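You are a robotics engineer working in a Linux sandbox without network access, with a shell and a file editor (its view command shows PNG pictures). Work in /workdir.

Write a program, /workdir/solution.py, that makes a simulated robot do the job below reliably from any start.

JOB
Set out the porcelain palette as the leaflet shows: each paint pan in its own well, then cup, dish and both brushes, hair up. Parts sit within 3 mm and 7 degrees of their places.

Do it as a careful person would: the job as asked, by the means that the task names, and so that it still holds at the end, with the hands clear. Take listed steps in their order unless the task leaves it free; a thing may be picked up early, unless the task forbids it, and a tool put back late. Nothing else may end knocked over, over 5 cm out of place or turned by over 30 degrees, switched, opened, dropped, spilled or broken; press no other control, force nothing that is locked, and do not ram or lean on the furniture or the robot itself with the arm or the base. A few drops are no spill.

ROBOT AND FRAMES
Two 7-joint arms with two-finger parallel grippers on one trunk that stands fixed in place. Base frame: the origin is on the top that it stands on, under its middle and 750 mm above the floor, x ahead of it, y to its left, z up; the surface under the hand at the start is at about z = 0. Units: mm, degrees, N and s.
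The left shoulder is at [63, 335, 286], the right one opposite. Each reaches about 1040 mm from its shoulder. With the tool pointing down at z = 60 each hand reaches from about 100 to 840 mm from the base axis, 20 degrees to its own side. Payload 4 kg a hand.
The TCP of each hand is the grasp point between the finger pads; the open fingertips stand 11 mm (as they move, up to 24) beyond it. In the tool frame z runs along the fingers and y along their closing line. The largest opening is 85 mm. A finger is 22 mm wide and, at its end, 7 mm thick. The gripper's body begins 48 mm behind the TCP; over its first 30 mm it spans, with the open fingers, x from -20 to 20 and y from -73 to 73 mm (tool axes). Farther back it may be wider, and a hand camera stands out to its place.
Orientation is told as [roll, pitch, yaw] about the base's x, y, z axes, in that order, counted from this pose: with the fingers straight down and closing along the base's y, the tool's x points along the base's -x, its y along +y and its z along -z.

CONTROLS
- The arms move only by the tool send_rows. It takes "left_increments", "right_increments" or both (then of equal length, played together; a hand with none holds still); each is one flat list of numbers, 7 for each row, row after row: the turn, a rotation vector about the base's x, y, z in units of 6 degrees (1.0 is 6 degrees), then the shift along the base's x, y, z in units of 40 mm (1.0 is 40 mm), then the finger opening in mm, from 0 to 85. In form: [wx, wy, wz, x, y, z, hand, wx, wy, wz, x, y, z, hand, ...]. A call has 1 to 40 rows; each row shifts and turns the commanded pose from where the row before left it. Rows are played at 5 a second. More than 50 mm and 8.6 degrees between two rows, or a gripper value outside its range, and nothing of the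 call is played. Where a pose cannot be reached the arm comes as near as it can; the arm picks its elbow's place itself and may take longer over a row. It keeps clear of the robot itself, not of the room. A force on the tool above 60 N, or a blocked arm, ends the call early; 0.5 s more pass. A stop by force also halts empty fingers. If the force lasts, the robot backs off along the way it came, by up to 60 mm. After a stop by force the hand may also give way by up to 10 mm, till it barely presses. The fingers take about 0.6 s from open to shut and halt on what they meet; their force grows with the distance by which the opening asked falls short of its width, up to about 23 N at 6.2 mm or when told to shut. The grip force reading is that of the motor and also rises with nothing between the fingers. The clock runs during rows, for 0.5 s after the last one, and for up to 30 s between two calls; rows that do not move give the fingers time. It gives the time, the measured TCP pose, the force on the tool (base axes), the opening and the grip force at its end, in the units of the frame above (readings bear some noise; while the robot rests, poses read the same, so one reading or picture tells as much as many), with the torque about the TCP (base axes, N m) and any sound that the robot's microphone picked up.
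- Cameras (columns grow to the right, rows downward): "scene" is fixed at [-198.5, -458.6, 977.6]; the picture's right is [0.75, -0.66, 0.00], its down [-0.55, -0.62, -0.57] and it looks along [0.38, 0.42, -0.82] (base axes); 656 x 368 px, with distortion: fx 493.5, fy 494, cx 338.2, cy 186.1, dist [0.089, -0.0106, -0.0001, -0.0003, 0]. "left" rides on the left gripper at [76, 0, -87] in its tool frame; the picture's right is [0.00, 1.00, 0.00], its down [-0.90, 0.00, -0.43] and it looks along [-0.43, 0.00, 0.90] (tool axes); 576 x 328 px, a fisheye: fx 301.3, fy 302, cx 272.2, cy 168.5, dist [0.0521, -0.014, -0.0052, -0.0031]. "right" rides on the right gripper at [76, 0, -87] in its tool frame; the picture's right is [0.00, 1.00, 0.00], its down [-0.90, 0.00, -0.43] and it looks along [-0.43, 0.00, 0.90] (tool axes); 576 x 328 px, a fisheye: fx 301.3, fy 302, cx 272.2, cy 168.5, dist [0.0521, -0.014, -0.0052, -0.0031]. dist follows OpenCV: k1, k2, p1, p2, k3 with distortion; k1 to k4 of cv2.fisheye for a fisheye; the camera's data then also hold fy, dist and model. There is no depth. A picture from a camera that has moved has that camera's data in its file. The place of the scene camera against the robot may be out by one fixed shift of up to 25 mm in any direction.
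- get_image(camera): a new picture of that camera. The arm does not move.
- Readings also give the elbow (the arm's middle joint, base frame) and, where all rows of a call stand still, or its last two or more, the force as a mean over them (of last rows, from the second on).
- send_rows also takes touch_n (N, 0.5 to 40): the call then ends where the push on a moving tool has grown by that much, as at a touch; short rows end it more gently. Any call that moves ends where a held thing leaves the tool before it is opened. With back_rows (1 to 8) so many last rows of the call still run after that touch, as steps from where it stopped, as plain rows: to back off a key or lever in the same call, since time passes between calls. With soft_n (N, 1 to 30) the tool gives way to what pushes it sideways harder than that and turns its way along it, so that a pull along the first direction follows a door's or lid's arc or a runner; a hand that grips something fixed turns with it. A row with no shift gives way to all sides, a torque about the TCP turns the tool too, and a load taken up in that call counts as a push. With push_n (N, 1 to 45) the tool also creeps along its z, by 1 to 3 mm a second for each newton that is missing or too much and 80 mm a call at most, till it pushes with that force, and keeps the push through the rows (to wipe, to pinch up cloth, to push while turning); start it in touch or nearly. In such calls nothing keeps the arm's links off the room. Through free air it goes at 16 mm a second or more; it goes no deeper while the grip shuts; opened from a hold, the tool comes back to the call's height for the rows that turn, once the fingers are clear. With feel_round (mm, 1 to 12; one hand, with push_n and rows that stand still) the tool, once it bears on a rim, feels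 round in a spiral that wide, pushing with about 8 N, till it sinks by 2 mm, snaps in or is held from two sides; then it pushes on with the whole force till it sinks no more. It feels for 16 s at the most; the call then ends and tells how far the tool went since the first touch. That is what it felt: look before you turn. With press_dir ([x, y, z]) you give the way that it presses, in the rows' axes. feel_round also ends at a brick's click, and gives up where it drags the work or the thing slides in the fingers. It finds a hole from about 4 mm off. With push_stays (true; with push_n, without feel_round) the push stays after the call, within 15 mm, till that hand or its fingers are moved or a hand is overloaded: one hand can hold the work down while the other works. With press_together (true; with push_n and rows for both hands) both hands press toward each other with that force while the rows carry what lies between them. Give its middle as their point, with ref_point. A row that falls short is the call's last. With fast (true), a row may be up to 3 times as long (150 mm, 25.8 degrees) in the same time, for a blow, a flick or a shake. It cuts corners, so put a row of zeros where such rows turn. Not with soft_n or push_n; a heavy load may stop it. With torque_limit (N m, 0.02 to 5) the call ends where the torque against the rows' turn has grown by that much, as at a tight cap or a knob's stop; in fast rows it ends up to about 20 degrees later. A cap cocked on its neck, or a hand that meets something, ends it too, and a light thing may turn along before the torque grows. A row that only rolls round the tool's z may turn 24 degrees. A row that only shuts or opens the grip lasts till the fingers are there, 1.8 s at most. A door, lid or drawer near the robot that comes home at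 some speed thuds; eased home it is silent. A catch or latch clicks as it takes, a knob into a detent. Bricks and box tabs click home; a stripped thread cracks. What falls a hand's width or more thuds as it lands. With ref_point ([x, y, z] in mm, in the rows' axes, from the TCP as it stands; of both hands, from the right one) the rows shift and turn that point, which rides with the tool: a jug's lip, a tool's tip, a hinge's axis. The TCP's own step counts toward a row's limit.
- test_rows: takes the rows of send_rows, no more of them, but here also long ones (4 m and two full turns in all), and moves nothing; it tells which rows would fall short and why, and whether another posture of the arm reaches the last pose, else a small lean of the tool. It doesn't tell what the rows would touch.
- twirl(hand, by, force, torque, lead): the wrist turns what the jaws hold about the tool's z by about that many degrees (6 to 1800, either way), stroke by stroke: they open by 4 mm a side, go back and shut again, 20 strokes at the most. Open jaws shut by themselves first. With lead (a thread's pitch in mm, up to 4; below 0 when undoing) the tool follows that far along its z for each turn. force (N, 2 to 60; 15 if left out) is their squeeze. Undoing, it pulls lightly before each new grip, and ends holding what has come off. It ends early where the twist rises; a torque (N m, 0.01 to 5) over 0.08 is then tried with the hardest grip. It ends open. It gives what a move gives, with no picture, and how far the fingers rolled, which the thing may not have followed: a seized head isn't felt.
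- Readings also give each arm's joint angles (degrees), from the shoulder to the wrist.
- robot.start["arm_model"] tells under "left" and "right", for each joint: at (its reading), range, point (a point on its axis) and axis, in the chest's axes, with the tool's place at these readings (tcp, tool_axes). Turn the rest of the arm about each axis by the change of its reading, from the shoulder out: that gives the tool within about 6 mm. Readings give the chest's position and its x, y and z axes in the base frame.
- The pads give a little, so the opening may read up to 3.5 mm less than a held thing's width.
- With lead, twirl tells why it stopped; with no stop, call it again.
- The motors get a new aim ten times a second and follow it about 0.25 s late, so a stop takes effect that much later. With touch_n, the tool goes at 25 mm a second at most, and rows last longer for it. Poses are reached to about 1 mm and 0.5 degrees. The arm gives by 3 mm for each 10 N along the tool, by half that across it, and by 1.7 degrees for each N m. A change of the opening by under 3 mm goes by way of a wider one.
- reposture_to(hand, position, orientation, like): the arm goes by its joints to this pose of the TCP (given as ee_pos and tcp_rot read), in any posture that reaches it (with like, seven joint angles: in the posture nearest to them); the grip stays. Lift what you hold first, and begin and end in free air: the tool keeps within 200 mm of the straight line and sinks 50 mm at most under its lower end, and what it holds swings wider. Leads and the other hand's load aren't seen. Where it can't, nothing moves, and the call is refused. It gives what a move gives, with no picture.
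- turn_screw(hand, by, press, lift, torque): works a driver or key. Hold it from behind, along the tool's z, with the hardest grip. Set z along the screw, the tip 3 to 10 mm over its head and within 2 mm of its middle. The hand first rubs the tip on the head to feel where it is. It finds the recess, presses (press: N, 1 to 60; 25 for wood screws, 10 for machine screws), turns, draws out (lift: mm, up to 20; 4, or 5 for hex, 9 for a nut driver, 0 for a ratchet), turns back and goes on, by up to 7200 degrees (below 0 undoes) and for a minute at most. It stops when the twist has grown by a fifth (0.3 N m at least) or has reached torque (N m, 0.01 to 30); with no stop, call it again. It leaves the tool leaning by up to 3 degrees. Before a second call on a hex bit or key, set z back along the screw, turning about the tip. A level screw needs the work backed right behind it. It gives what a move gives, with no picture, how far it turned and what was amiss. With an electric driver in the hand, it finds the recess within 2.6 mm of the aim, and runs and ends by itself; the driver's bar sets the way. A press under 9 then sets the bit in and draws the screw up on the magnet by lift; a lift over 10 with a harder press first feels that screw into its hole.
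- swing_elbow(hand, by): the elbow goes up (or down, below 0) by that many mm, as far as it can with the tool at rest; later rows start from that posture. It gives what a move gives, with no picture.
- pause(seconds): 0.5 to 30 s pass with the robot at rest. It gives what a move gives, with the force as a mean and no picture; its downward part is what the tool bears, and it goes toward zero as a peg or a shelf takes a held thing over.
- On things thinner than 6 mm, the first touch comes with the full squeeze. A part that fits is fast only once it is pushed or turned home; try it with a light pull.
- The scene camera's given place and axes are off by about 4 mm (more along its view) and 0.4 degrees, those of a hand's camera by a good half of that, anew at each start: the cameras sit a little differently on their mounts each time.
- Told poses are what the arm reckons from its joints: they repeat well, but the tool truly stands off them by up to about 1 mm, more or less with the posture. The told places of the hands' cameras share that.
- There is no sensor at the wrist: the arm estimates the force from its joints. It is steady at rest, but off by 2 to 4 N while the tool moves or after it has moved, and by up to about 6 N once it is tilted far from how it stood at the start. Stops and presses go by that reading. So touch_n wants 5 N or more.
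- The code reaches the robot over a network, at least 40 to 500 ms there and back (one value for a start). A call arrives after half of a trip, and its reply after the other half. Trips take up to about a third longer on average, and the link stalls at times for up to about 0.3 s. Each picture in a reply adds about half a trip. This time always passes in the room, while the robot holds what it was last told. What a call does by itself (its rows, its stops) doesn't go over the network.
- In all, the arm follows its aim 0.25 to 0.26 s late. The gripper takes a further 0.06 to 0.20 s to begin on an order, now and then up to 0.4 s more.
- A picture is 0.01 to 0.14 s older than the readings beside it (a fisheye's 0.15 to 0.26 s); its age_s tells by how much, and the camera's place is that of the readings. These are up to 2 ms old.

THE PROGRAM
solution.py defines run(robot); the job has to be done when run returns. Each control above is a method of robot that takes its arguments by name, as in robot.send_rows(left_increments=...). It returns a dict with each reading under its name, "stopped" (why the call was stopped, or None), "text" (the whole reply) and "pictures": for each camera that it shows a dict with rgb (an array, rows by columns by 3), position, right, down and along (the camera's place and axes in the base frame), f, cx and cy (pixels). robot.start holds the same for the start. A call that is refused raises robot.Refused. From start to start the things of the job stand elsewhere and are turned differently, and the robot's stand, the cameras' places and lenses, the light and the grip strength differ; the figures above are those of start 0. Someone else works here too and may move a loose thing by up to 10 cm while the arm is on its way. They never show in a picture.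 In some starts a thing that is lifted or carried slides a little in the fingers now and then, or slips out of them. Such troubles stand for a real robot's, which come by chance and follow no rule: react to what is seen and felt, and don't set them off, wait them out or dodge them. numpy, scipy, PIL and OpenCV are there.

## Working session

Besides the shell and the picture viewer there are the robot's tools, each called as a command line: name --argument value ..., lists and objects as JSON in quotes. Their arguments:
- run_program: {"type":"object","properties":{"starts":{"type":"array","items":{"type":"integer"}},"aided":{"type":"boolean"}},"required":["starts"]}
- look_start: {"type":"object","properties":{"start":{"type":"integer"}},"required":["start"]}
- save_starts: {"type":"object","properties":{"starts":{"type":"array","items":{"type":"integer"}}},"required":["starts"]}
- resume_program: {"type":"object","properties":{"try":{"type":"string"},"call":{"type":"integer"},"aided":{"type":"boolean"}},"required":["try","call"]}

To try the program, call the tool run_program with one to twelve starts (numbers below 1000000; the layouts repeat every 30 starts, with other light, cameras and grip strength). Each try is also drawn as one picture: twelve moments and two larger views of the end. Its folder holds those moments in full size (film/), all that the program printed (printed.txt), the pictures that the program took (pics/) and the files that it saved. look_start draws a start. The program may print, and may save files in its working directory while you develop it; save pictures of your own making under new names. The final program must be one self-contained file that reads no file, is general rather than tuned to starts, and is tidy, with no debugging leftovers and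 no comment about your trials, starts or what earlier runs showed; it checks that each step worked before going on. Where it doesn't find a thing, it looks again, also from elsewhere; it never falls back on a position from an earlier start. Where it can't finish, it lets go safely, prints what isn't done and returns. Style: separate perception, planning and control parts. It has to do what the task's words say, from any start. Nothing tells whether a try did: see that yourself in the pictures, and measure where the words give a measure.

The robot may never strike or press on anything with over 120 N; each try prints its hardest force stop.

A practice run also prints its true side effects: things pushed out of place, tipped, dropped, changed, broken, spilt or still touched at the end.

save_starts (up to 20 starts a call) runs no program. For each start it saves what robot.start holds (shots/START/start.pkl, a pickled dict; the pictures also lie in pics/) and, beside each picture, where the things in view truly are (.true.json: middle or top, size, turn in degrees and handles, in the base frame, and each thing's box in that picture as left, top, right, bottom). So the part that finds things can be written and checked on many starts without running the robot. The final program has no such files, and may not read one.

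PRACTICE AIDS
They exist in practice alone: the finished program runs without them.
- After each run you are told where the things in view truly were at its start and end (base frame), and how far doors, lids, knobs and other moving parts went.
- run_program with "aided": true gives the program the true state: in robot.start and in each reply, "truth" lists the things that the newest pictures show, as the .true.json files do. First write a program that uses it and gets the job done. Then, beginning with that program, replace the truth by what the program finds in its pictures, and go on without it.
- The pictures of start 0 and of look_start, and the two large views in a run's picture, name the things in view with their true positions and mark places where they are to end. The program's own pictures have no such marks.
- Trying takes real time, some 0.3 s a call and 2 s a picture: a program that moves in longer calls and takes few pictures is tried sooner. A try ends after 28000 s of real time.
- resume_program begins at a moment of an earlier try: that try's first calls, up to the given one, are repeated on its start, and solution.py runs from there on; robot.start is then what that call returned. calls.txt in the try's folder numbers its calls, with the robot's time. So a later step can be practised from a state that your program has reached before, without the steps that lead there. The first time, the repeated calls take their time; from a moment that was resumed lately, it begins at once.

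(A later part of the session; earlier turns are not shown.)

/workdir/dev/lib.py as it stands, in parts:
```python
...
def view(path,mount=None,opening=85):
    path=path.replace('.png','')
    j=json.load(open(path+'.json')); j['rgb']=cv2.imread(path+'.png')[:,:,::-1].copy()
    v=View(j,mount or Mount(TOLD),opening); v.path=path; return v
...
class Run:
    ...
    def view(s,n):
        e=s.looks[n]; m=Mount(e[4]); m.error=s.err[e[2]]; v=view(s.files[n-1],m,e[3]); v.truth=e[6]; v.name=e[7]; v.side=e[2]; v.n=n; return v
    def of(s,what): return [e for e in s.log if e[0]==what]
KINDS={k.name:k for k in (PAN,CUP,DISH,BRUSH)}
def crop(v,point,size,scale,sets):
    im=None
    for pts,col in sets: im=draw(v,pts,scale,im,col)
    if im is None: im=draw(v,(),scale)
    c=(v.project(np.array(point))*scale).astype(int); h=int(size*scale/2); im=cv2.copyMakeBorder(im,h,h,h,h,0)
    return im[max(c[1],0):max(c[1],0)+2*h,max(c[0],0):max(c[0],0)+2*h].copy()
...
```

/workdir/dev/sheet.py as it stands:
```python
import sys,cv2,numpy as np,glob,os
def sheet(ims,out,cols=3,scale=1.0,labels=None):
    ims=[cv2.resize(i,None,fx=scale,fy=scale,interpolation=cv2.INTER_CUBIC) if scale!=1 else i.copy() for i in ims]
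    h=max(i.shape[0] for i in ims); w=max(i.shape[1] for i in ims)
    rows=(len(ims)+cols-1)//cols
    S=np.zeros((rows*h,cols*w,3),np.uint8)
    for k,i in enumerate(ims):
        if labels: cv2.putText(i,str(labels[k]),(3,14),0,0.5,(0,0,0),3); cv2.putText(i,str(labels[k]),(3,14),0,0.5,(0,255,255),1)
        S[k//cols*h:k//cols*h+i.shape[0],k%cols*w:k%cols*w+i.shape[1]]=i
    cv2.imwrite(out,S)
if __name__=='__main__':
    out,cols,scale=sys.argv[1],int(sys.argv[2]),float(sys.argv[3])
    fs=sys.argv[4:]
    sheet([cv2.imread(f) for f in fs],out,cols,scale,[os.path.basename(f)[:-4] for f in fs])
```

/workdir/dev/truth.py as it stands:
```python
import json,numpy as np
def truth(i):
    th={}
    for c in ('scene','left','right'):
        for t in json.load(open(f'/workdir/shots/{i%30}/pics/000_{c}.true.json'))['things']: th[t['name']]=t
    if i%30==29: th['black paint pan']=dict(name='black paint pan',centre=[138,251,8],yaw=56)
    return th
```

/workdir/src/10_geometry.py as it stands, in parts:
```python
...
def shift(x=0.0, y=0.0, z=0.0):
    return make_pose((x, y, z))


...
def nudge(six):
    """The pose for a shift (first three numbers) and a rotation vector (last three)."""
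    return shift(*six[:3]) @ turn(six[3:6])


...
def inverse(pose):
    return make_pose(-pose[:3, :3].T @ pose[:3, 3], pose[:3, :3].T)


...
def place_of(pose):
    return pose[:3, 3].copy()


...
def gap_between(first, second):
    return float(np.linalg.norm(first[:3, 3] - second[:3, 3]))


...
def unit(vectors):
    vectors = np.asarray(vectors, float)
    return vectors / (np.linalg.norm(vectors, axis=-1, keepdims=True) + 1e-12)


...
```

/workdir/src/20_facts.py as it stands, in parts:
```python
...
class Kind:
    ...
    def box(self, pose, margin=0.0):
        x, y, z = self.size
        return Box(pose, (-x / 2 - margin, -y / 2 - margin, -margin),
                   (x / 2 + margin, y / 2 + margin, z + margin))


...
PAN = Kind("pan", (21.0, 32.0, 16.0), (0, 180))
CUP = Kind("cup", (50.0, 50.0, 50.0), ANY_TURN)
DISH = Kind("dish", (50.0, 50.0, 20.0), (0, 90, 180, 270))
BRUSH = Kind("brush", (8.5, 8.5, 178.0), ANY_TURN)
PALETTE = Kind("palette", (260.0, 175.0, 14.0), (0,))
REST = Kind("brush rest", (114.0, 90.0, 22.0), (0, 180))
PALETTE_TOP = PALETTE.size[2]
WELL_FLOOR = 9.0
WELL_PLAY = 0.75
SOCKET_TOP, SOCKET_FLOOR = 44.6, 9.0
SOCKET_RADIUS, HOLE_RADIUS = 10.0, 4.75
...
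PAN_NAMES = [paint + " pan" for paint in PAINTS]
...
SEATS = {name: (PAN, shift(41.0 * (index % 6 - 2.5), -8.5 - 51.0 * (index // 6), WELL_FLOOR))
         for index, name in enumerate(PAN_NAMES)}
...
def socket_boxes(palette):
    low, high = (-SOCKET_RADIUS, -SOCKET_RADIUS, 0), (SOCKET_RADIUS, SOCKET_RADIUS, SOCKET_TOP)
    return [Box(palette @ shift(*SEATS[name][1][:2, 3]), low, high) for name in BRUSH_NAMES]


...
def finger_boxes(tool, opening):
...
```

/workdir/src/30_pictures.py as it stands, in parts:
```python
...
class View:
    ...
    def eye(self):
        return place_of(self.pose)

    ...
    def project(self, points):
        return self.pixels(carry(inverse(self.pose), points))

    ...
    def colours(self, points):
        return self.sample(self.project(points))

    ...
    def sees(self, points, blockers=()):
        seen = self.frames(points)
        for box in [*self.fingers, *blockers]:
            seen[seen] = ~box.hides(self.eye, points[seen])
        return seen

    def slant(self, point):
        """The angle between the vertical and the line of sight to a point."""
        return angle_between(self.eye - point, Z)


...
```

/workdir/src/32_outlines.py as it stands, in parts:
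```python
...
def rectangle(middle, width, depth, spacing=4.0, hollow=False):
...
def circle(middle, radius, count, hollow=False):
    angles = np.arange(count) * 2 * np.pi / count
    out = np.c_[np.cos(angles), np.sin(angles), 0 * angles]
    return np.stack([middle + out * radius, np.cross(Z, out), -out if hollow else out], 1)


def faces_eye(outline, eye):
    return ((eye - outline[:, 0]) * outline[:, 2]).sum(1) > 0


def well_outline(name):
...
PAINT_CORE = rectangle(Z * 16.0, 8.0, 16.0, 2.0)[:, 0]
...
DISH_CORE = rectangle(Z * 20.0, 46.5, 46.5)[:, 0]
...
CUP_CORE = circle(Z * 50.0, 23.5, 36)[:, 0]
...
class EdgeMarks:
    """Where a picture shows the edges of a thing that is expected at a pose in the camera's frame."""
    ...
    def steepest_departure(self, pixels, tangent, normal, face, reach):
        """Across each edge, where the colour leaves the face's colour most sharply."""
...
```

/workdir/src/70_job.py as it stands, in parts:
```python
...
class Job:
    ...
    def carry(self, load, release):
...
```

View /workdir/view/a.png

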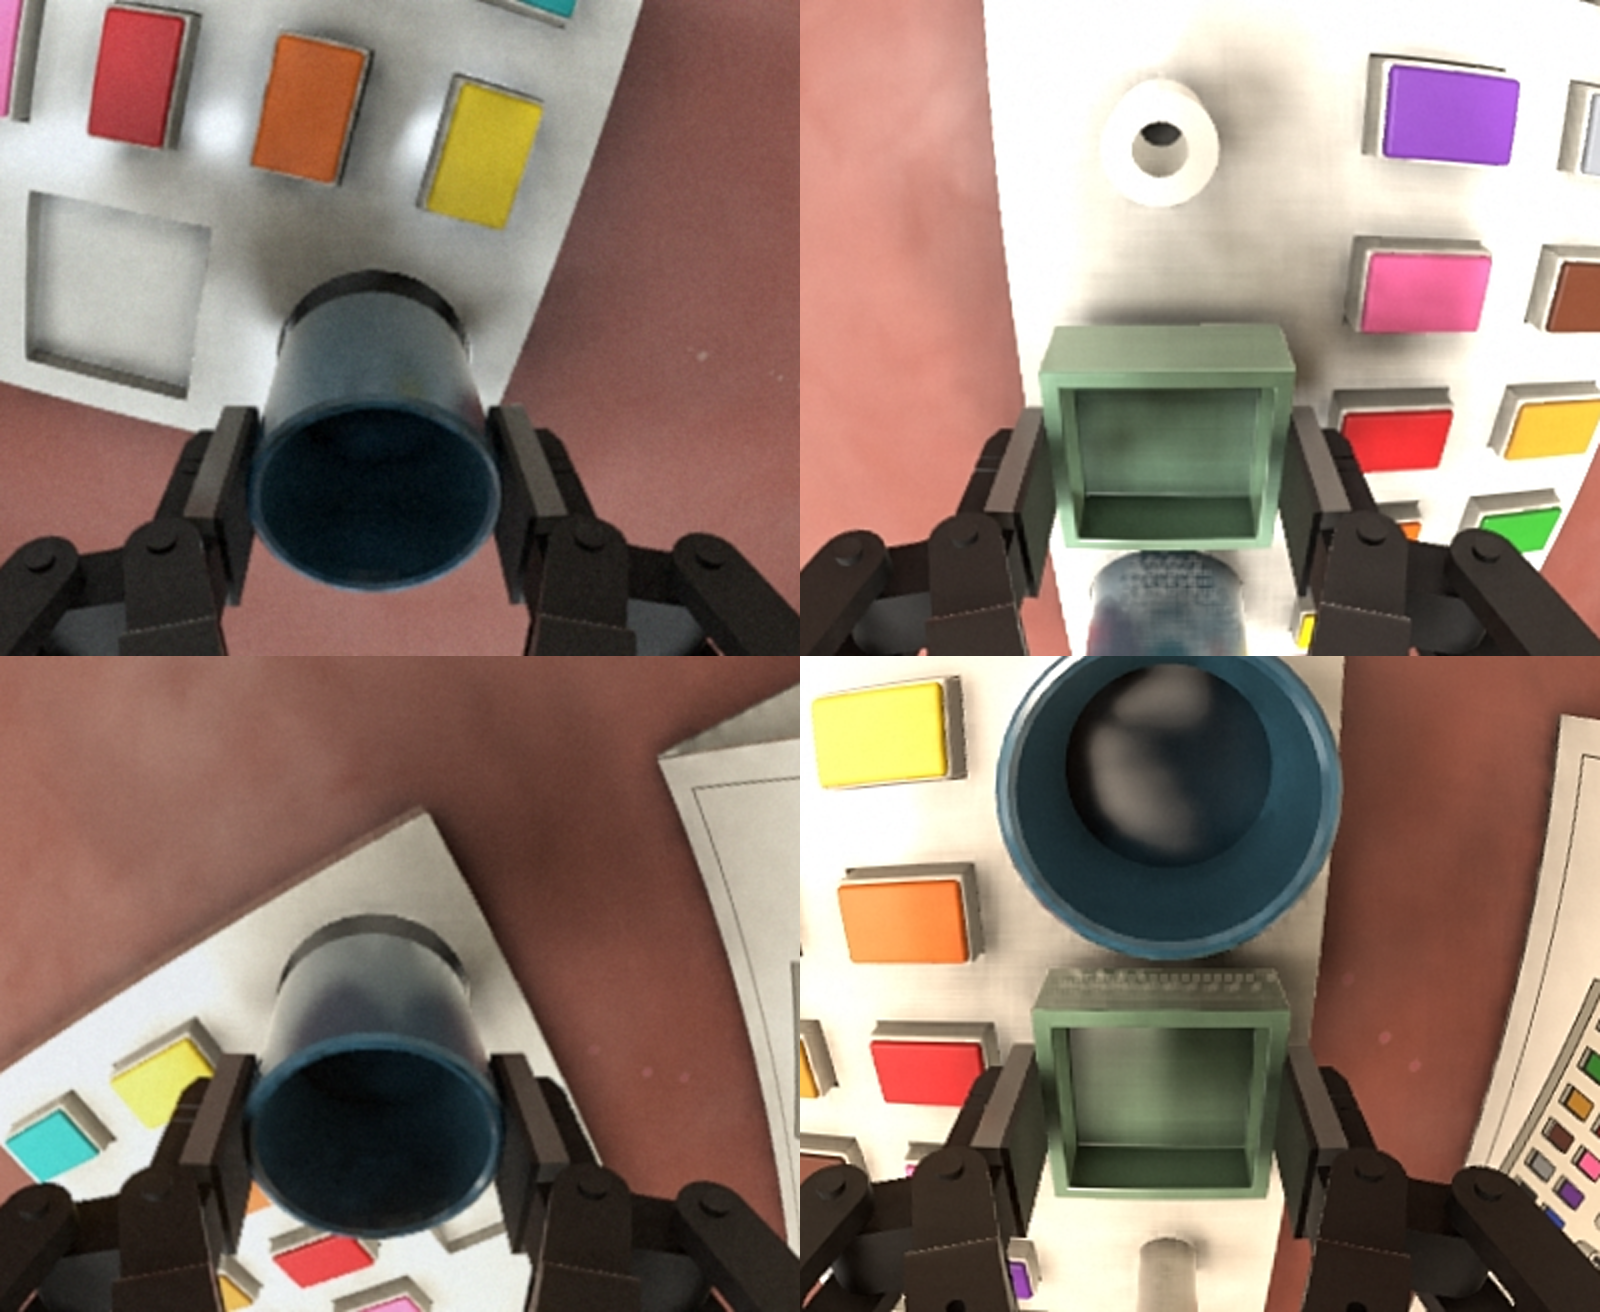

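```bash
cd /workdir && sed -i 's/^PALETTE = Kind("palette", (260.0, 175.0, 14.0), (0,))/PALETTE = Kind("palette", (260.0, 175.0, 15.5), (0,))/; s/^WELL_FLOOR = 9.0/WELL_FLOOR = 9.5/; s/^SOCKET_TOP, SOCKET_FLOOR = 44.6, 9.0/SOCKET_TOP, SOCKET_FLOOR = 46.0, 9.5/' src/20_facts.py && cat > dev/ba2.py <<'E'
"""joint fit of edge classes (outward offset u, height z) over the pictures of aided runs"""
from lib import *
import scipy.sparse as sp, scipy.sparse.linalg as spl
runs=sys.argv[1:]
P={}; VAL=[]; SIG=[]
def par(key,sig):
    if key not in P: P[key]=len(VAL); VAL.extend([0.]*len(sig)); SIG.extend(sig)
    return P[key]
def val(key,sig): i=par(key,sig); return np.array(VAL[i:i+len(sig)])
def near(o,eye): return o[faces_eye(o,eye)]
def far(o,eye): return o[~faces_eye(o,eye)]
def classes(kind,eye,seated=True):
    if kind is PAN:
        yield 'paint far',far(rectangle(Z*15.5,19,30,3.),eye),PAINT_CORE
        yield 'paint near',near(rectangle(Z*14.,19,30,3.),eye),PAINT_CORE
        if not seated:
            o=near(rectangle(Z*0.,21,32,3.),eye); o=o[((eye-o[:,0])*o[:,2]).sum(1)>0.3*eye[2]]
            if len(o): yield 'pan foot',o,o[:,0]+Z*7
    if kind is CUP:
        yield 'cup far',far(circle(Z*50.,25,48),eye),CUP_CORE
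        yield 'cup near',near(circle(Z*50.,25,48),eye),CUP_CORE
        yield 'cup in',circle(Z*50.,23,36,True),CUP_CORE
        if not seated:
            o=near(circle(Z*0.,25,48),eye); o=o[((eye-o[:,0])*o[:,2]).sum(1)>0.15*eye[2]]
            if len(o): yield 'cup foot',o,o[:,0]+Z*7
    if kind is DISH:
        yield 'dish far',far(rectangle(Z*20.,50,50),eye),DISH_CORE
        yield 'dish near',near(rectangle(Z*20.,50,50),eye),DISH_CORE
        yield 'dish in',rectangle(Z*20.,43,43,hollow=True),DISH_CORE
        if not seated:
            o=near(rectangle(Z*0.,50,50),eye); o=o[((eye-o[:,0])*o[:,2]).sum(1)>0.2*eye[2]]
            if len(o): yield 'dish foot',o,o[:,0]+Z*7
def palclasses(eye,placed):
    yield 'pal far',far(rectangle(Z*15.5,260,175,8.),eye),None
    yield 'pal foot',near(rectangle(Z*0.,260,175,8.),eye),None
    for n,(k,s) in SEATS.items():
        o=well_outline(n)
        if k is BRUSH:
            yield 'hole',o,None
            yield 'socket',circle(np.r_[s[:2,3],46.],10,20),None
        elif n in placed: yield 'full well '+k.name,far(o,eye),None
        else:
            yield 'well far '+k.name,near(o,eye),None
            yield 'well near '+k.name,far(o,eye),None
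def detect(v,pose,o,core,reach,blockers):
    pts=carry(pose,o[:,0]); seen=v.sees(pts,blockers)
    face=np.full(3,255.)
    if core is not None:
        c=carry(pose,core); c=c[v.sees(c,blockers)]
        if not len(c): return None
        face=np.median(v.colours(c),0)
    if not seen.any(): return None
    pts=pts[seen]; al=o[seen,1]@pose[:3,:3].T; out=o[seen,2]@pose[:3,:3].T
    px=v.project(pts); t=unit(v.project(pts+al/2)-px); n=t[:,::-1]*(1,-1); n*=np.sign(((v.project(pts+out/2)-px)*n).sum(1))[:,None]
    m=EdgeMarks.__new__(EdgeMarks); m.view=v; off,ok=m.steepest_departure(px,t,n,face,reach)
    J=np.stack([((v.project(pts+d*.1)-px)*n).sum(1)*10 for d in np.eye(3)],1)
    return pts[ok],out[ok],J[ok],off[ok]
def twist(pose,pts,J):
    Jl=J@pose[:3,:3]; l=carry(inverse(pose),pts); return np.c_[Jl,np.radians(np.cross(l,Jl))]
items=[]
for r in runs:
    R=Run(r); placed=[]; held={}
    marks={e[1]:e for e in R.log if e[0] in('placed','over seat','gripped','pick')}
    pal=R.of('over seat')[0][5]
    for n in sorted(R.looks):
        e=marks.get(n)
        if e and e[0]=='placed': placed=list(e[4])
        if n<11 or (n>16 and not e): continue
        items.append((r,n,R.view(n),e,list(placed),pal))
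    for s in R.err: R.err[s]=R.err[s]
MS=[3,3,3,.4,.4,.4]; VS=[.45,.45,.45,.08,.08,.08]
for it,reach in enumerate((6,4,3,2,2,2)):
    rows=[];cols=[];data=[];rhs=[];tags=[]
    for r,n,v,e,placed,pal0 in items:
        if not hasattr(v,'e0'): v.e0=v.mount.error.copy()
        mk=(r,v.side); vk=(r,n); base=v.told@v.e0@nudge(val(mk,MS)); 
        tool=v.tool@nudge(val(vk,VS)); cam=tool@inverse(v.tool)@base; v.mount.error=inverse(v.told)@cam
        v.fingers=finger_boxes(tool,v.opening if hasattr(v,'opening') else 0) if False else v.fingers
        PS=[3,3,.3,.02,.02,1]; pal=pal0@nudge(val((r,'pal'),PS))
        things=[]; blk=[]
        for name in placed:
            k,s=SEATS[name]; S=[.5,.5,.01,.01,.01,1]; pose=pal@s@nudge(val((r,name),S)); things.append((k,pose,(r,name),S,True))
        if e and e[0] in('pick','gripped','over seat'):
            if e[0]=='pick': cur=(r,'pick',n); curpose=e[3]; k=KINDS[e[2]]; S=[3,3,.01,.01,.01,3]; things.append((k,curpose@nudge(val(cur,S)),cur,S,False))
            else:
                k=KINDS[e[2]]
                if e[0]=='gripped': H=e[3]; hk=(r,'held',n)
                S=[2,.1,.4,.05,.2,.1]; pose=tool@shift(z=31)@nudge(val(hk,S))@shift(z=-31)@H
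                things.append((k,pose,hk,S,'held'))
        boxes=[k.box(p,0.2) for k,p,*_ in things]; socks=socket_boxes(pal)
        def add(name,o,core,pose,blk,links,heldflag=False):
            g=val(name,[1,1.5] if not name.startswith(('well far pan',)) else [1,.01])
            if not len(o): return
            o=o.copy(); o[:,0]+=g[0]*o[:,2]+g[1]*Z
            d=detect(v,pose,o,core,reach,blk)
            if d is None or not len(d[0]): return
            pts,out,J,off=d; k0=len(rhs); rhs.extend(off); tags.extend([name+('*' if heldflag else '')]*len(off))
            blocks=[(P[name],np.c_[(J*out).sum(1),J@pose[:3,2]]),(P[mk],-twist(cam,pts,J))]
            if not heldflag: blocks.append((P[vk],-twist(tool,pts,J)))
            blocks+=[(P[k],twist(p,pts,J)) for k,p in links]
            for i,B in blocks:
                rr,cc=np.indices(B.shape); rows.extend((rr+k0).ravel()); cols.extend((cc+i).ravel()); data.extend(B.ravel())
        if gap_between(cam,pal)<330:
            heldbox=[k.box(p,3) for k,p,_,_,s in things if s is not True]
            for name,o,core in palclasses(carry(inverse(pal),v.eye),placed):
                add(name,o,core,pal,boxes+heldbox+([] if name in('hole','socket') else socks),[((r,'pal'),pal)])
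        for i,(k,pose,key,S,seated) in enumerate(things):
            if gap_between(cam,pose)>260 or v.slant(place_of(pose))>50: continue
            for name,o,core in classes(k,carry(inverse(pose),v.eye),seated is True):
                links=[(key,tool@shift(z=31))] if seated=='held' else [(key,pose)]+([((r,'pal'),pal)] if seated else [])
                add(name,o,core,pose,boxes[:i]+boxes[i+1:]+socks,links,seated=='held')
    A=sp.csr_matrix((data,(rows,cols)),shape=(len(rhs),len(VAL))); b=np.array(rhs); x=np.zeros(len(VAL)); V=np.array(VAL); Sg=np.array(SIG)
    for tol in (reach/2,reach/4,reach/5):
        w=1/(1+((A@x-b)/tol)**2)**2/1.0**2
        N=(A.T@sp.diags(w)@A).toarray()+np.diag(1/Sg**2); x=np.linalg.solve(N,A.T@(w*b)-V/Sg**2)
    VAL[:]=list(V+x)
C=np.sqrt(np.diag(np.linalg.inv(N))); res=A@x-b; tags=np.array(tags)
for k,i in P.items():
    if isinstance(k,str):
        s=''
        for t in (k,k+'*'):
            m=tags==t
            if m.any(): s+=f'  n={m.sum():5d} in1={np.mean(np.abs(res[m])<1):.2f} med={np.median(res[m]):+.2f} mad={np.median(np.abs(res[m])):.2f}'
        print(f'{k:16s} u={VAL[i]:+.2f}({C[i]:.2f}) z={VAL[i+1]:+.2f}({C[i+1]:.2f})',s)
for k,i in P.items():
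    if not isinstance(k,str) and k[1] in('left','right','pal'): print(k,np.array(VAL[i:i+6]))
vs=np.array([VAL[i:i+6] for k,i in P.items() if not isinstance(k,str) and isinstance(k[1],int)]); print('view rms',vs.std(0))
print(np.array([VAL[i:i+6] for k,i in P.items() if not isinstance(k,str) and k[1]=='held']))
E
time python3 dev/ba2.py 007_start0 007_start3
```

```text
pal far          u=+0.02(0.03) z=+0.50(0.08)   n= 3640 in1=1.00 med=-0.01 mad=0.12
pal foot         u=-0.14(0.06) z=+0.38(0.20)   n= 1000 in1=0.94 med=+0.02 mad=0.17
well far pan     u=+0.21(0.03) z=-0.00(0.01)   n= 4106 in1=0.99 med=-0.03 mad=0.16
well near pan    u=+0.23(0.04) z=+0.24(0.09)   n= 2720 in1=0.95 med=-0.01 mad=0.24
well far cup     u=-0.02(0.07) z=-0.05(0.14)   n=  614 in1=0.99 med=-0.04 mad=0.20
well near cup    u=-0.02(0.08) z=+0.24(0.23)   n=  282 in1=0.94 med=+0.01 mad=0.22
well far dish    u=-0.07(0.05) z=-0.05(0.13)   n=  865 in1=0.99 med=-0.02 mad=0.16
well near dish   u=-0.09(0.07) z=+0.38(0.20)   n=  412 in1=0.95 med=-0.01 mad=0.23
hole             u=+0.37(0.03) z=+0.20(0.08)   n= 1115 in1=0.99 med=-0.06 mad=0.20
socket           u=-0.41(0.03) z=+0.22(0.08)   n=  840 in1=0.96 med=-0.02 mad=0.16
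paint far        u=+0.14(0.02) z=-0.47(0.08)   n= 5032 in1=0.95 med=-0.01 mad=0.18  n=  820 in1=0.54 med=+0.03 mad=0.85
paint near       u=+0.26(0.05) z=+2.50(0.10)   n= 3200 in1=0.68 med=+0.04 mad=0.64  n=  304 in1=0.91 med=-0.06 mad=0.21
pan foot         u=+0.04(0.23) z=+3.34(0.46)   n=   98 in1=0.86 med=-0.08 mad=0.15  n=  285 in1=0.98 med=+0.00 mad=0.09
full well pan    u=-0.03(0.03) z=+0.66(0.09)   n= 2676 in1=1.00 med=-0.00 mad=0.14
cup far          u=-0.01(0.18) z=-1.16(0.52)   n=   84 in1=0.75 med=+0.00 mad=0.59  n=   73 in1=0.84 med=+0.15 mad=0.43
cup near         u=-0.49(0.22) z=-1.15(0.69)   n=   47 in1=0.55 med=+0.06 mad=0.84  n=   49 in1=0.63 med=+0.15 mad=0.67
cup in           u=+0.68(0.11) z=-0.18(0.52)   n=   92 in1=0.98 med=-0.00 mad=0.27  n=  114 in1=0.65 med=-0.33 mad=0.60
cup foot         u=-0.49(0.39) z=+0.33(1.18)   n=   22 in1=1.00 med=-0.06 mad=0.17  n=   44 in1=0.89 med=-0.03 mad=0.44
full well cup    u=-0.02(0.62) z=-0.01(1.44)   n=    1 in1=1.00 med=+0.01 mad=0.01
dish far         u=+0.05(0.14) z=-0.18(0.60)   n=   72 in1=1.00 med=+0.04 mad=0.12  n=  225 in1=0.73 med=-0.06 mad=0.53
dish near        u=+0.28(0.39) z=+1.24(0.93)   n=   24 in1=1.00 med=-0.13 mad=0.13  n=   68 in1=0.71 med=+0.13 mad=0.47
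dish in          u=+0.52(0.11) z=-0.14(0.59)   n=   82 in1=0.98 med=+0.08 mad=0.22  n=  258 in1=0.88 med=-0.03 mad=0.26
dish foot        u=-0.45(0.46) z=-0.70(1.12)   n=   17 in1=1.00 med=+0.30 mad=0.30  n=   80 in1=0.89 med=-0.01 mad=0.10
('007_start0', 'right') [ 0.11 -0.98 -2.06 -0.43 -0.05  0.14]
('007_start0', 'pal') [ 0.13 -1.16  0.17  0.01  0.01 -0.47]
('007_start0', 'left') [ 1.5  -0.31 -2.12 -0.02 -0.31  0.42]
('007_start3', 'right') [-0.55  0.63 -1.63 -0.12  0.07 -0.01]
('007_start3', 'pal') [-1.    0.87  0.02 -0.    0.02 -0.09]
('007_start3', 'left') [-0.54 -0.31 -1.71 -0.12 -0.04  0.07]
view rms [0.33 0.4  0.14 0.02 0.02 0.02]
[[ 1.51 -0.01  0.05 -0.   -0.    0.  ]
 [ 1.17  0.    0.03 -0.   -0.    0.  ]
 [ 0.79 -0.02  0.07 -0.   -0.03 -0.  ]
 [-0.2  -0.02  0.01 -0.    0.   -0.  ]
 [ 2.24  0.01  0.03  0.   -0.    0.  ]
 [-0.34  0.   -0.01  0.   -0.01  0.  ]
 [ 1.07 -0.02  0.01 -0.    0.   -0.  ]
 [ 0.41  0.    0.    0.    0.    0.  ]
 [ 1.66 -0.02  0.07 -0.   -0.01 -0.  ]
 [-0.07  0.   -0.01  0.    0.01  0.  ]
 [ 2.36 -0.04  0.04 -0.   -0.   -0.01]
 [-1.85 -0.   -0.09 -0.    0.    0.  ]
 [ 0.48 -0.01  0.   -0.    0.    0.  ]
 [-0.21  0.03  0.32  0.   -0.    0.  ]
 [-0.74 -0.1  -0.09 -0.01 -0.08  0.03]
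 [ 0.58  0.02 -0.01  0.   -0.01 -0.  ]
 [ 0.9  -0.01  0.   -0.    0.    0.  ]
 [ 1.07  0.01  0.06  0.   -0.01 -0.  ]
 [ 0.1  -0.02  0.01 -0.    0.01  0.  ]
 [ 0.83  0.01  0.08  0.   -0.01  0.  ]
 [-0.35  0.01  0.01  0.   -0.    0.  ]
 [-1.    0.01 -0.01  0.   -0.02  0.  ]
 [ 0.09 -0.02  0.07 -0.   -0.01  0.  ]
 [-0.05  0.    0.    0.   -0.   -0.01]
 [ 1.44  0.02  0.08  0.   -0.02  0.  ]
 [-0.43 -0.02 -0.01 -0.   -0.01  0.  ]
 [ 0.89  0.01  0.05  0.   -0.    0.  ]
 [-0.1  -0.05 -0.02 -0.    0.01 -0.  ]
 [-1.38  0.21  0.09  0.01  0.16  0.01]]
real	0m46.013s
user	0m44.940s
sys	0m0.944s
```

```bash
cd /workdir && cat > dev/t_x.py <<'E'
from lib import *
ims=[]
for r in ('007_start0','007_start3'):
    R=Run(r)
    for x in R.of('gripped')[1:5]:
        v=R.view(x[1]); pose=v.tool@x[3]
        ims.append(crop(v,carry(pose,Z*10),100,4,[]))
    x=R.of('over seat')[-4]; v=R.view(x[1]); pal=x[5]
    c=sorted([n for n in PAN_NAMES if n in x[6] and v.sees(carry(pal@SEATS[n][1],PAINT_CORE)).all()],key=lambda n:-v.slant(place_of(pal@SEATS[n][1])))
    for n in (c*4)[:4]: ims.append(crop(v,carry(pal@SEATS[n][1],Z*10),100,4,[]))
cv2.imwrite('view/a.png',np.vstack([np.hstack(ims[i:i+4]) for i in range(0,16,4)]))
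E
python3 dev/t_x.py
```

```text
(no output)
```

View /workdir/view/a.png

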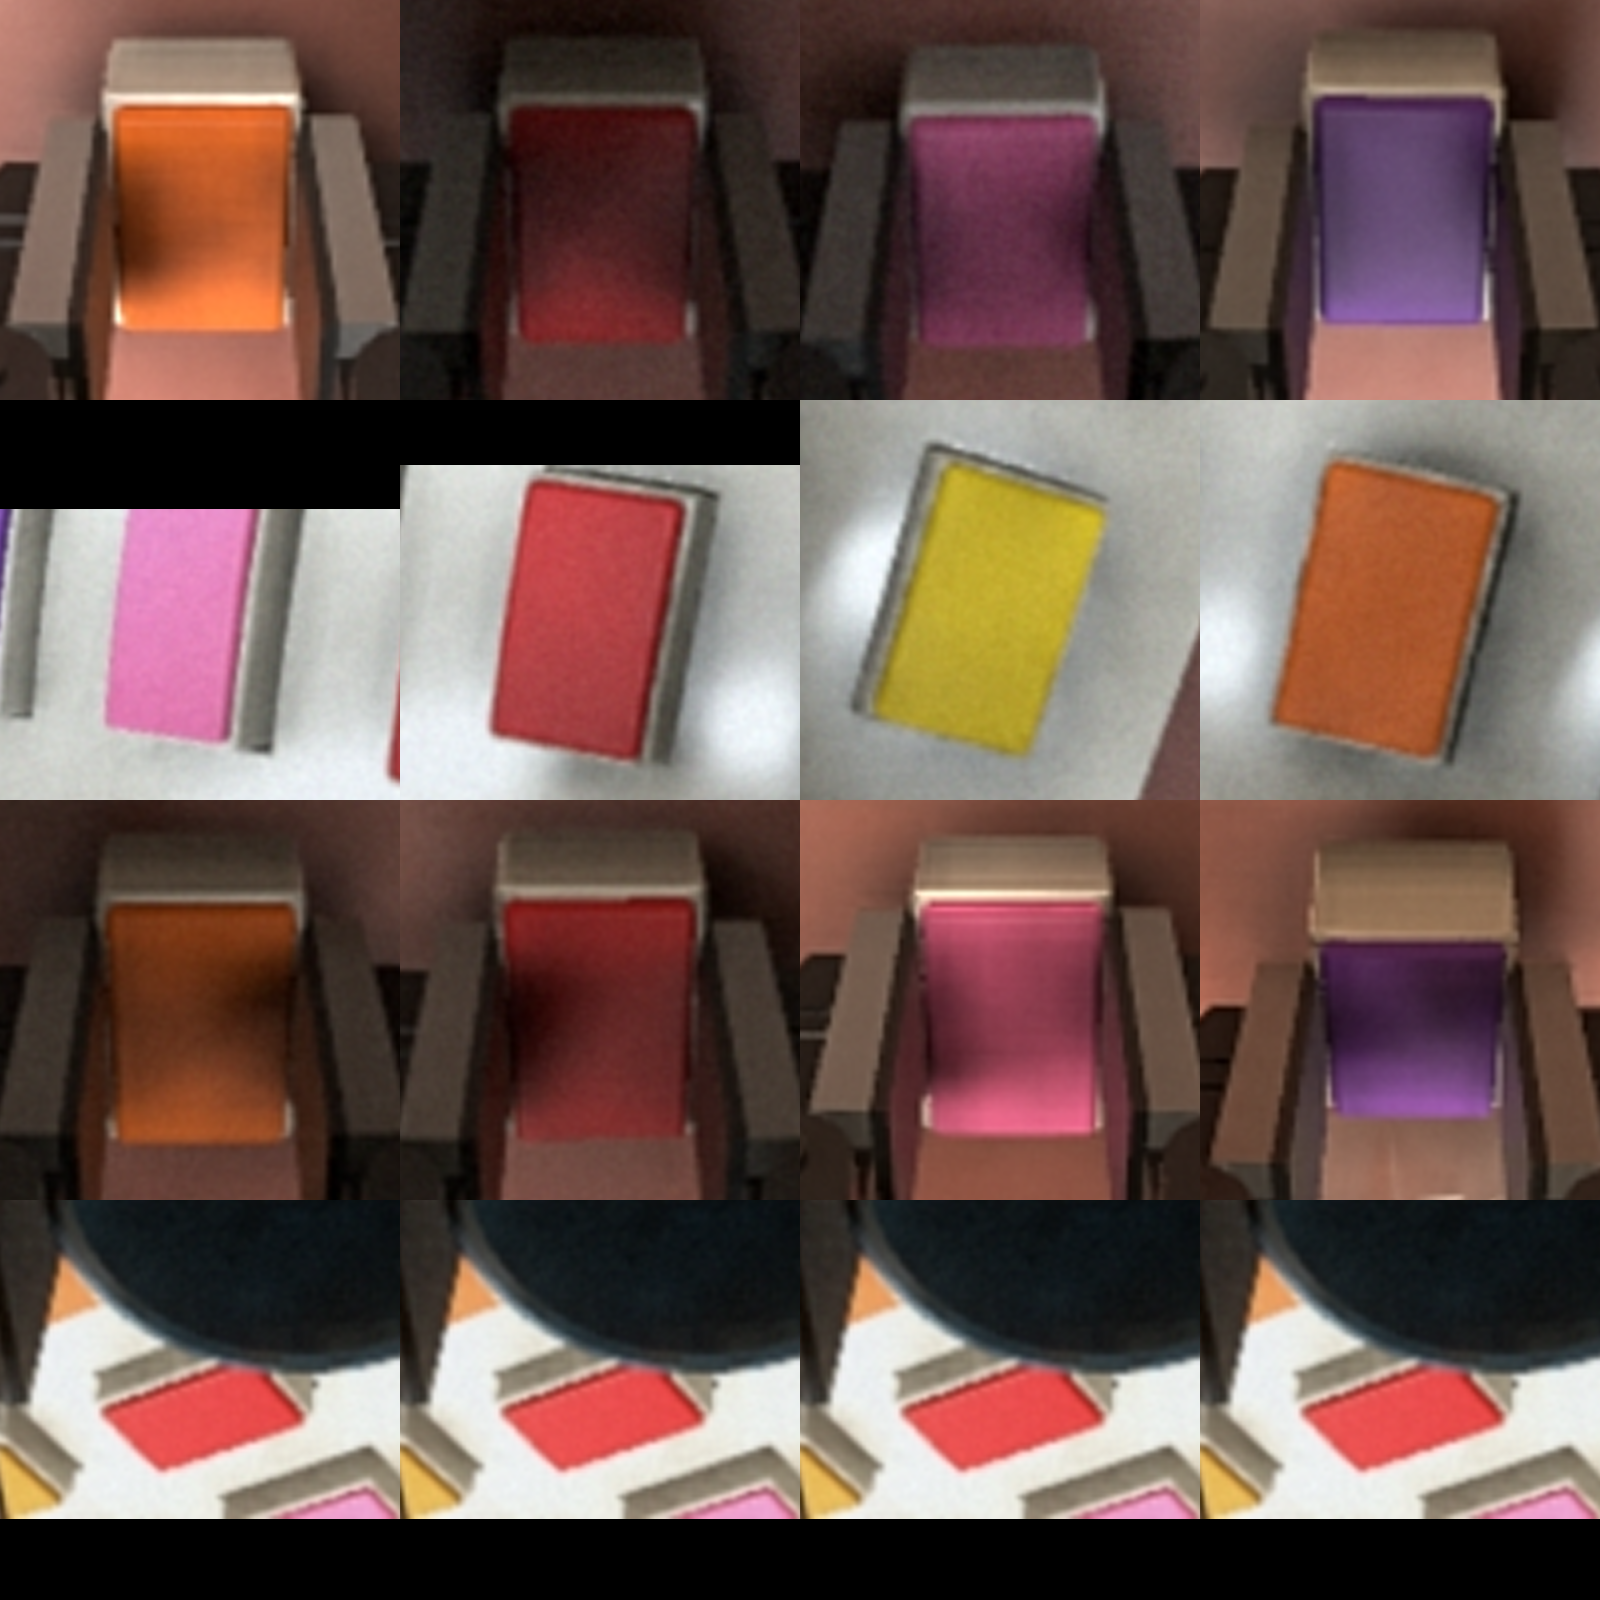

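```bash
cd /workdir && cat > dev/t_x.py <<'E'
from lib import *
import matplotlib; matplotlib.use('Agg'); import matplotlib.pyplot as plt
fig,ax=plt.subplots(4,3,figsize=(18,14))
fix={('007_start0','right'):[0.11,-0.98,-2.06,-0.43,-0.05,0.14],('007_start0','left'):[1.5,-0.31,-2.12,-0.02,-0.31,0.42],('007_start3','right'):[-0.55,0.63,-1.63,-0.12,0.07,-0.01],('007_start3','left'):[-0.54,-0.31,-1.71,-0.12,-0.04,0.07]}
k=0
for r in ('007_start0','007_start3'):
    R=Run(r)
    for x in R.of('over seat')[0:6]:
        v=R.view(x[1]); v.mount.error=v.mount.error@nudge(fix[r,v.side])
        xs=np.arange(-24,34,.1)
        pts=carry(v.tool,np.c_[xs,0*xs,0*xs+31.5-14])
        c=np.mean([v.colours(pts+v.tool[:3,1]*d) for d in (-3,-1.5,0,1.5,3)],0)
        a=ax.ravel()[k]; k+=1
        for i,col in enumerate('rgb'): a.plot(xs,c[:,i],col)
        a.set_title(f'{r} {v.side} {v.name}'); a.grid(True); a.set_xticks(range(-24,35,4))
plt.tight_layout(); plt.savefig('view/a.png',dpi=85)
print(carry(inverse(v.tool),v.eye))
E
python3 dev/t_x.py
```

```text
Traceback (most recent call last):
  File "/workdir/dev/t_x.py", line 2, in <module>
    import matplotlib; matplotlib.use('Agg'); import matplotlib.pyplot as plt
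    ^^^^^^^^^^^^^^^^^
ModuleNotFoundError: No module named 'matplotlib'
```

View /workdir/view/a.png

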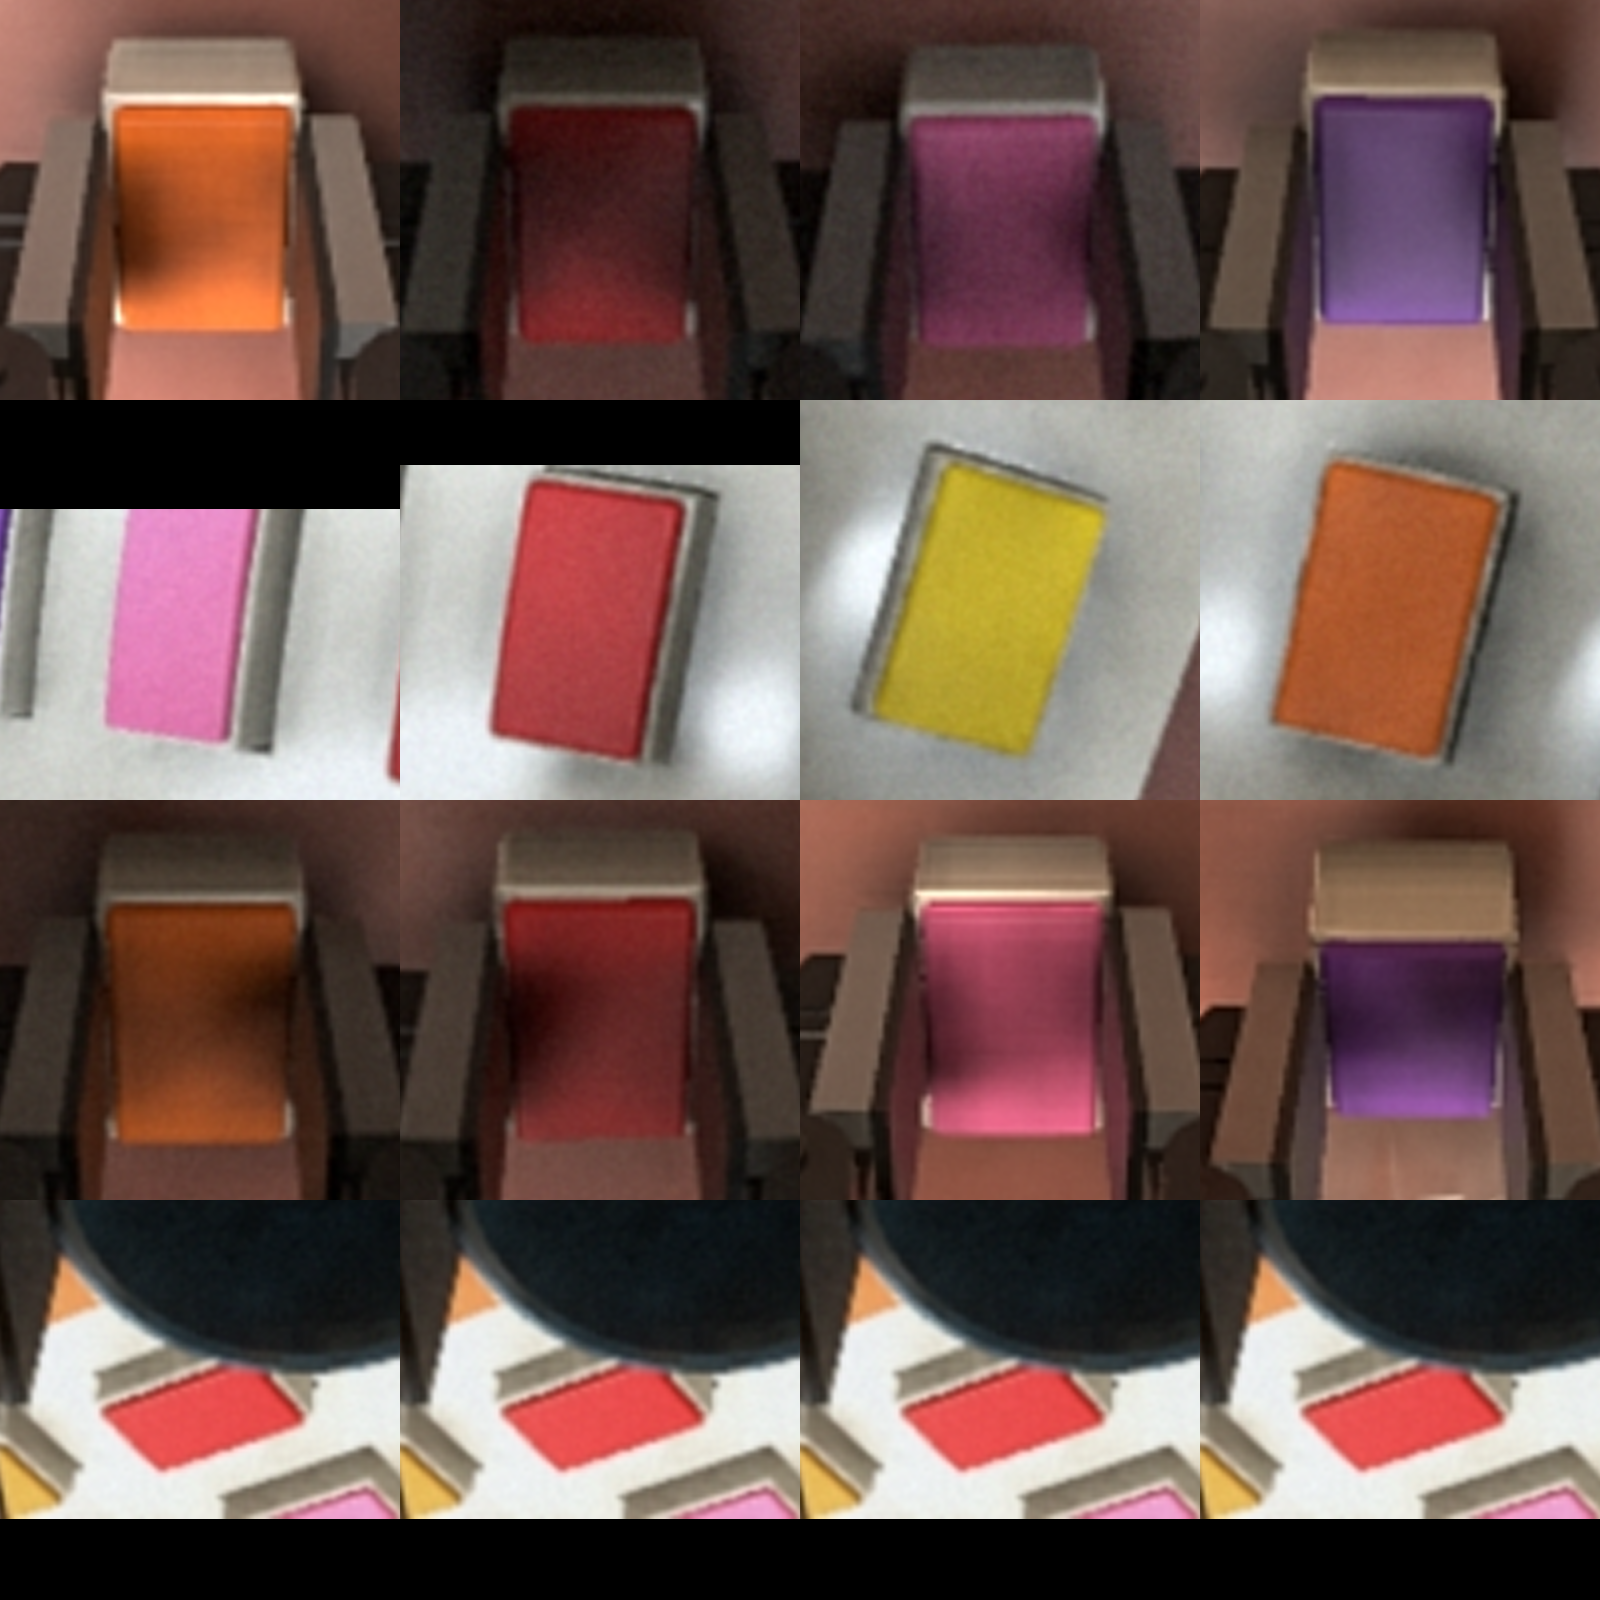

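```bash
cd /workdir && cat > dev/t_x.py <<'E'
from lib import *
fix={('007_start0','right'):[0.11,-0.98,-2.06,-0.43,-0.05,0.14],('007_start0','left'):[1.5,-0.31,-2.12,-0.02,-0.31,0.42],('007_start3','right'):[-0.55,0.63,-1.63,-0.12,0.07,-0.01],('007_start3','left'):[-0.54,-0.31,-1.71,-0.12,-0.04,0.07]}
ims=[]
for r in ('007_start0','007_start3'):
    R=Run(r)
    for x in R.of('over seat')[0:4]:
        v=R.view(x[1]); v.mount.error=v.mount.error@nudge(fix[r,v.side])
        xs=np.arange(-22,18,.05)
        pts=carry(v.tool,np.c_[xs,0*xs,0*xs+31.5-14])
        c=np.mean([v.colours(pts+v.tool[:3,1]*d) for d in (-3,-1.5,0,1.5,3)],0)
        im=np.full((270,800,3),255,np.uint8)
        for t in range(-22,18):
            cv2.line(im,((t+22)*20,0),((t+22)*20,270),(200,)*3 if t%5 else (120,)*3)
            if t%5==0: cv2.putText(im,str(t),((t+22)*20,265),0,.4,(0,0,0))
        for i,col in enumerate(((0,0,255),(0,160,0),(255,0,0))): cv2.polylines(im,[np.c_[np.arange(800),258-c[:,i]].astype(np.int32)],False,col,1,16)
        cv2.putText(im,f'{r} {v.side} {v.name}',(250,15),0,.5,(0,0,0)); ims.append(im)
        print(carry(inverse(v.tool),v.eye),x[3][:3,3])
cv2.imwrite('view/a.png',np.vstack([np.hstack(ims[i:i+2]) for i in range(0,8,2)]))
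E
python3 dev/t_x.py
```

```text
[ 77.55   0.75 -86.64] [ 1.81 -0.69 31.37]
[ 77.03   0.52 -91.54] [-2.52  0.3  31.93]
[ 77.55   0.75 -86.64] [ 0.81 -0.6  31.6 ]
[ 77.55   0.75 -86.64] [-0.02 -0.23 32.21]
[ 72.69   2.12 -90.78] [ 2.45  0.51 31.54]
[ 75.25  -1.76 -86.51] [ 0.68  0.49 32.01]
[ 75.25  -1.76 -86.51] [ 2.1  -0.19 31.43]
[ 72.69   2.12 -90.78] [-2.01  0.26 32.62]
```

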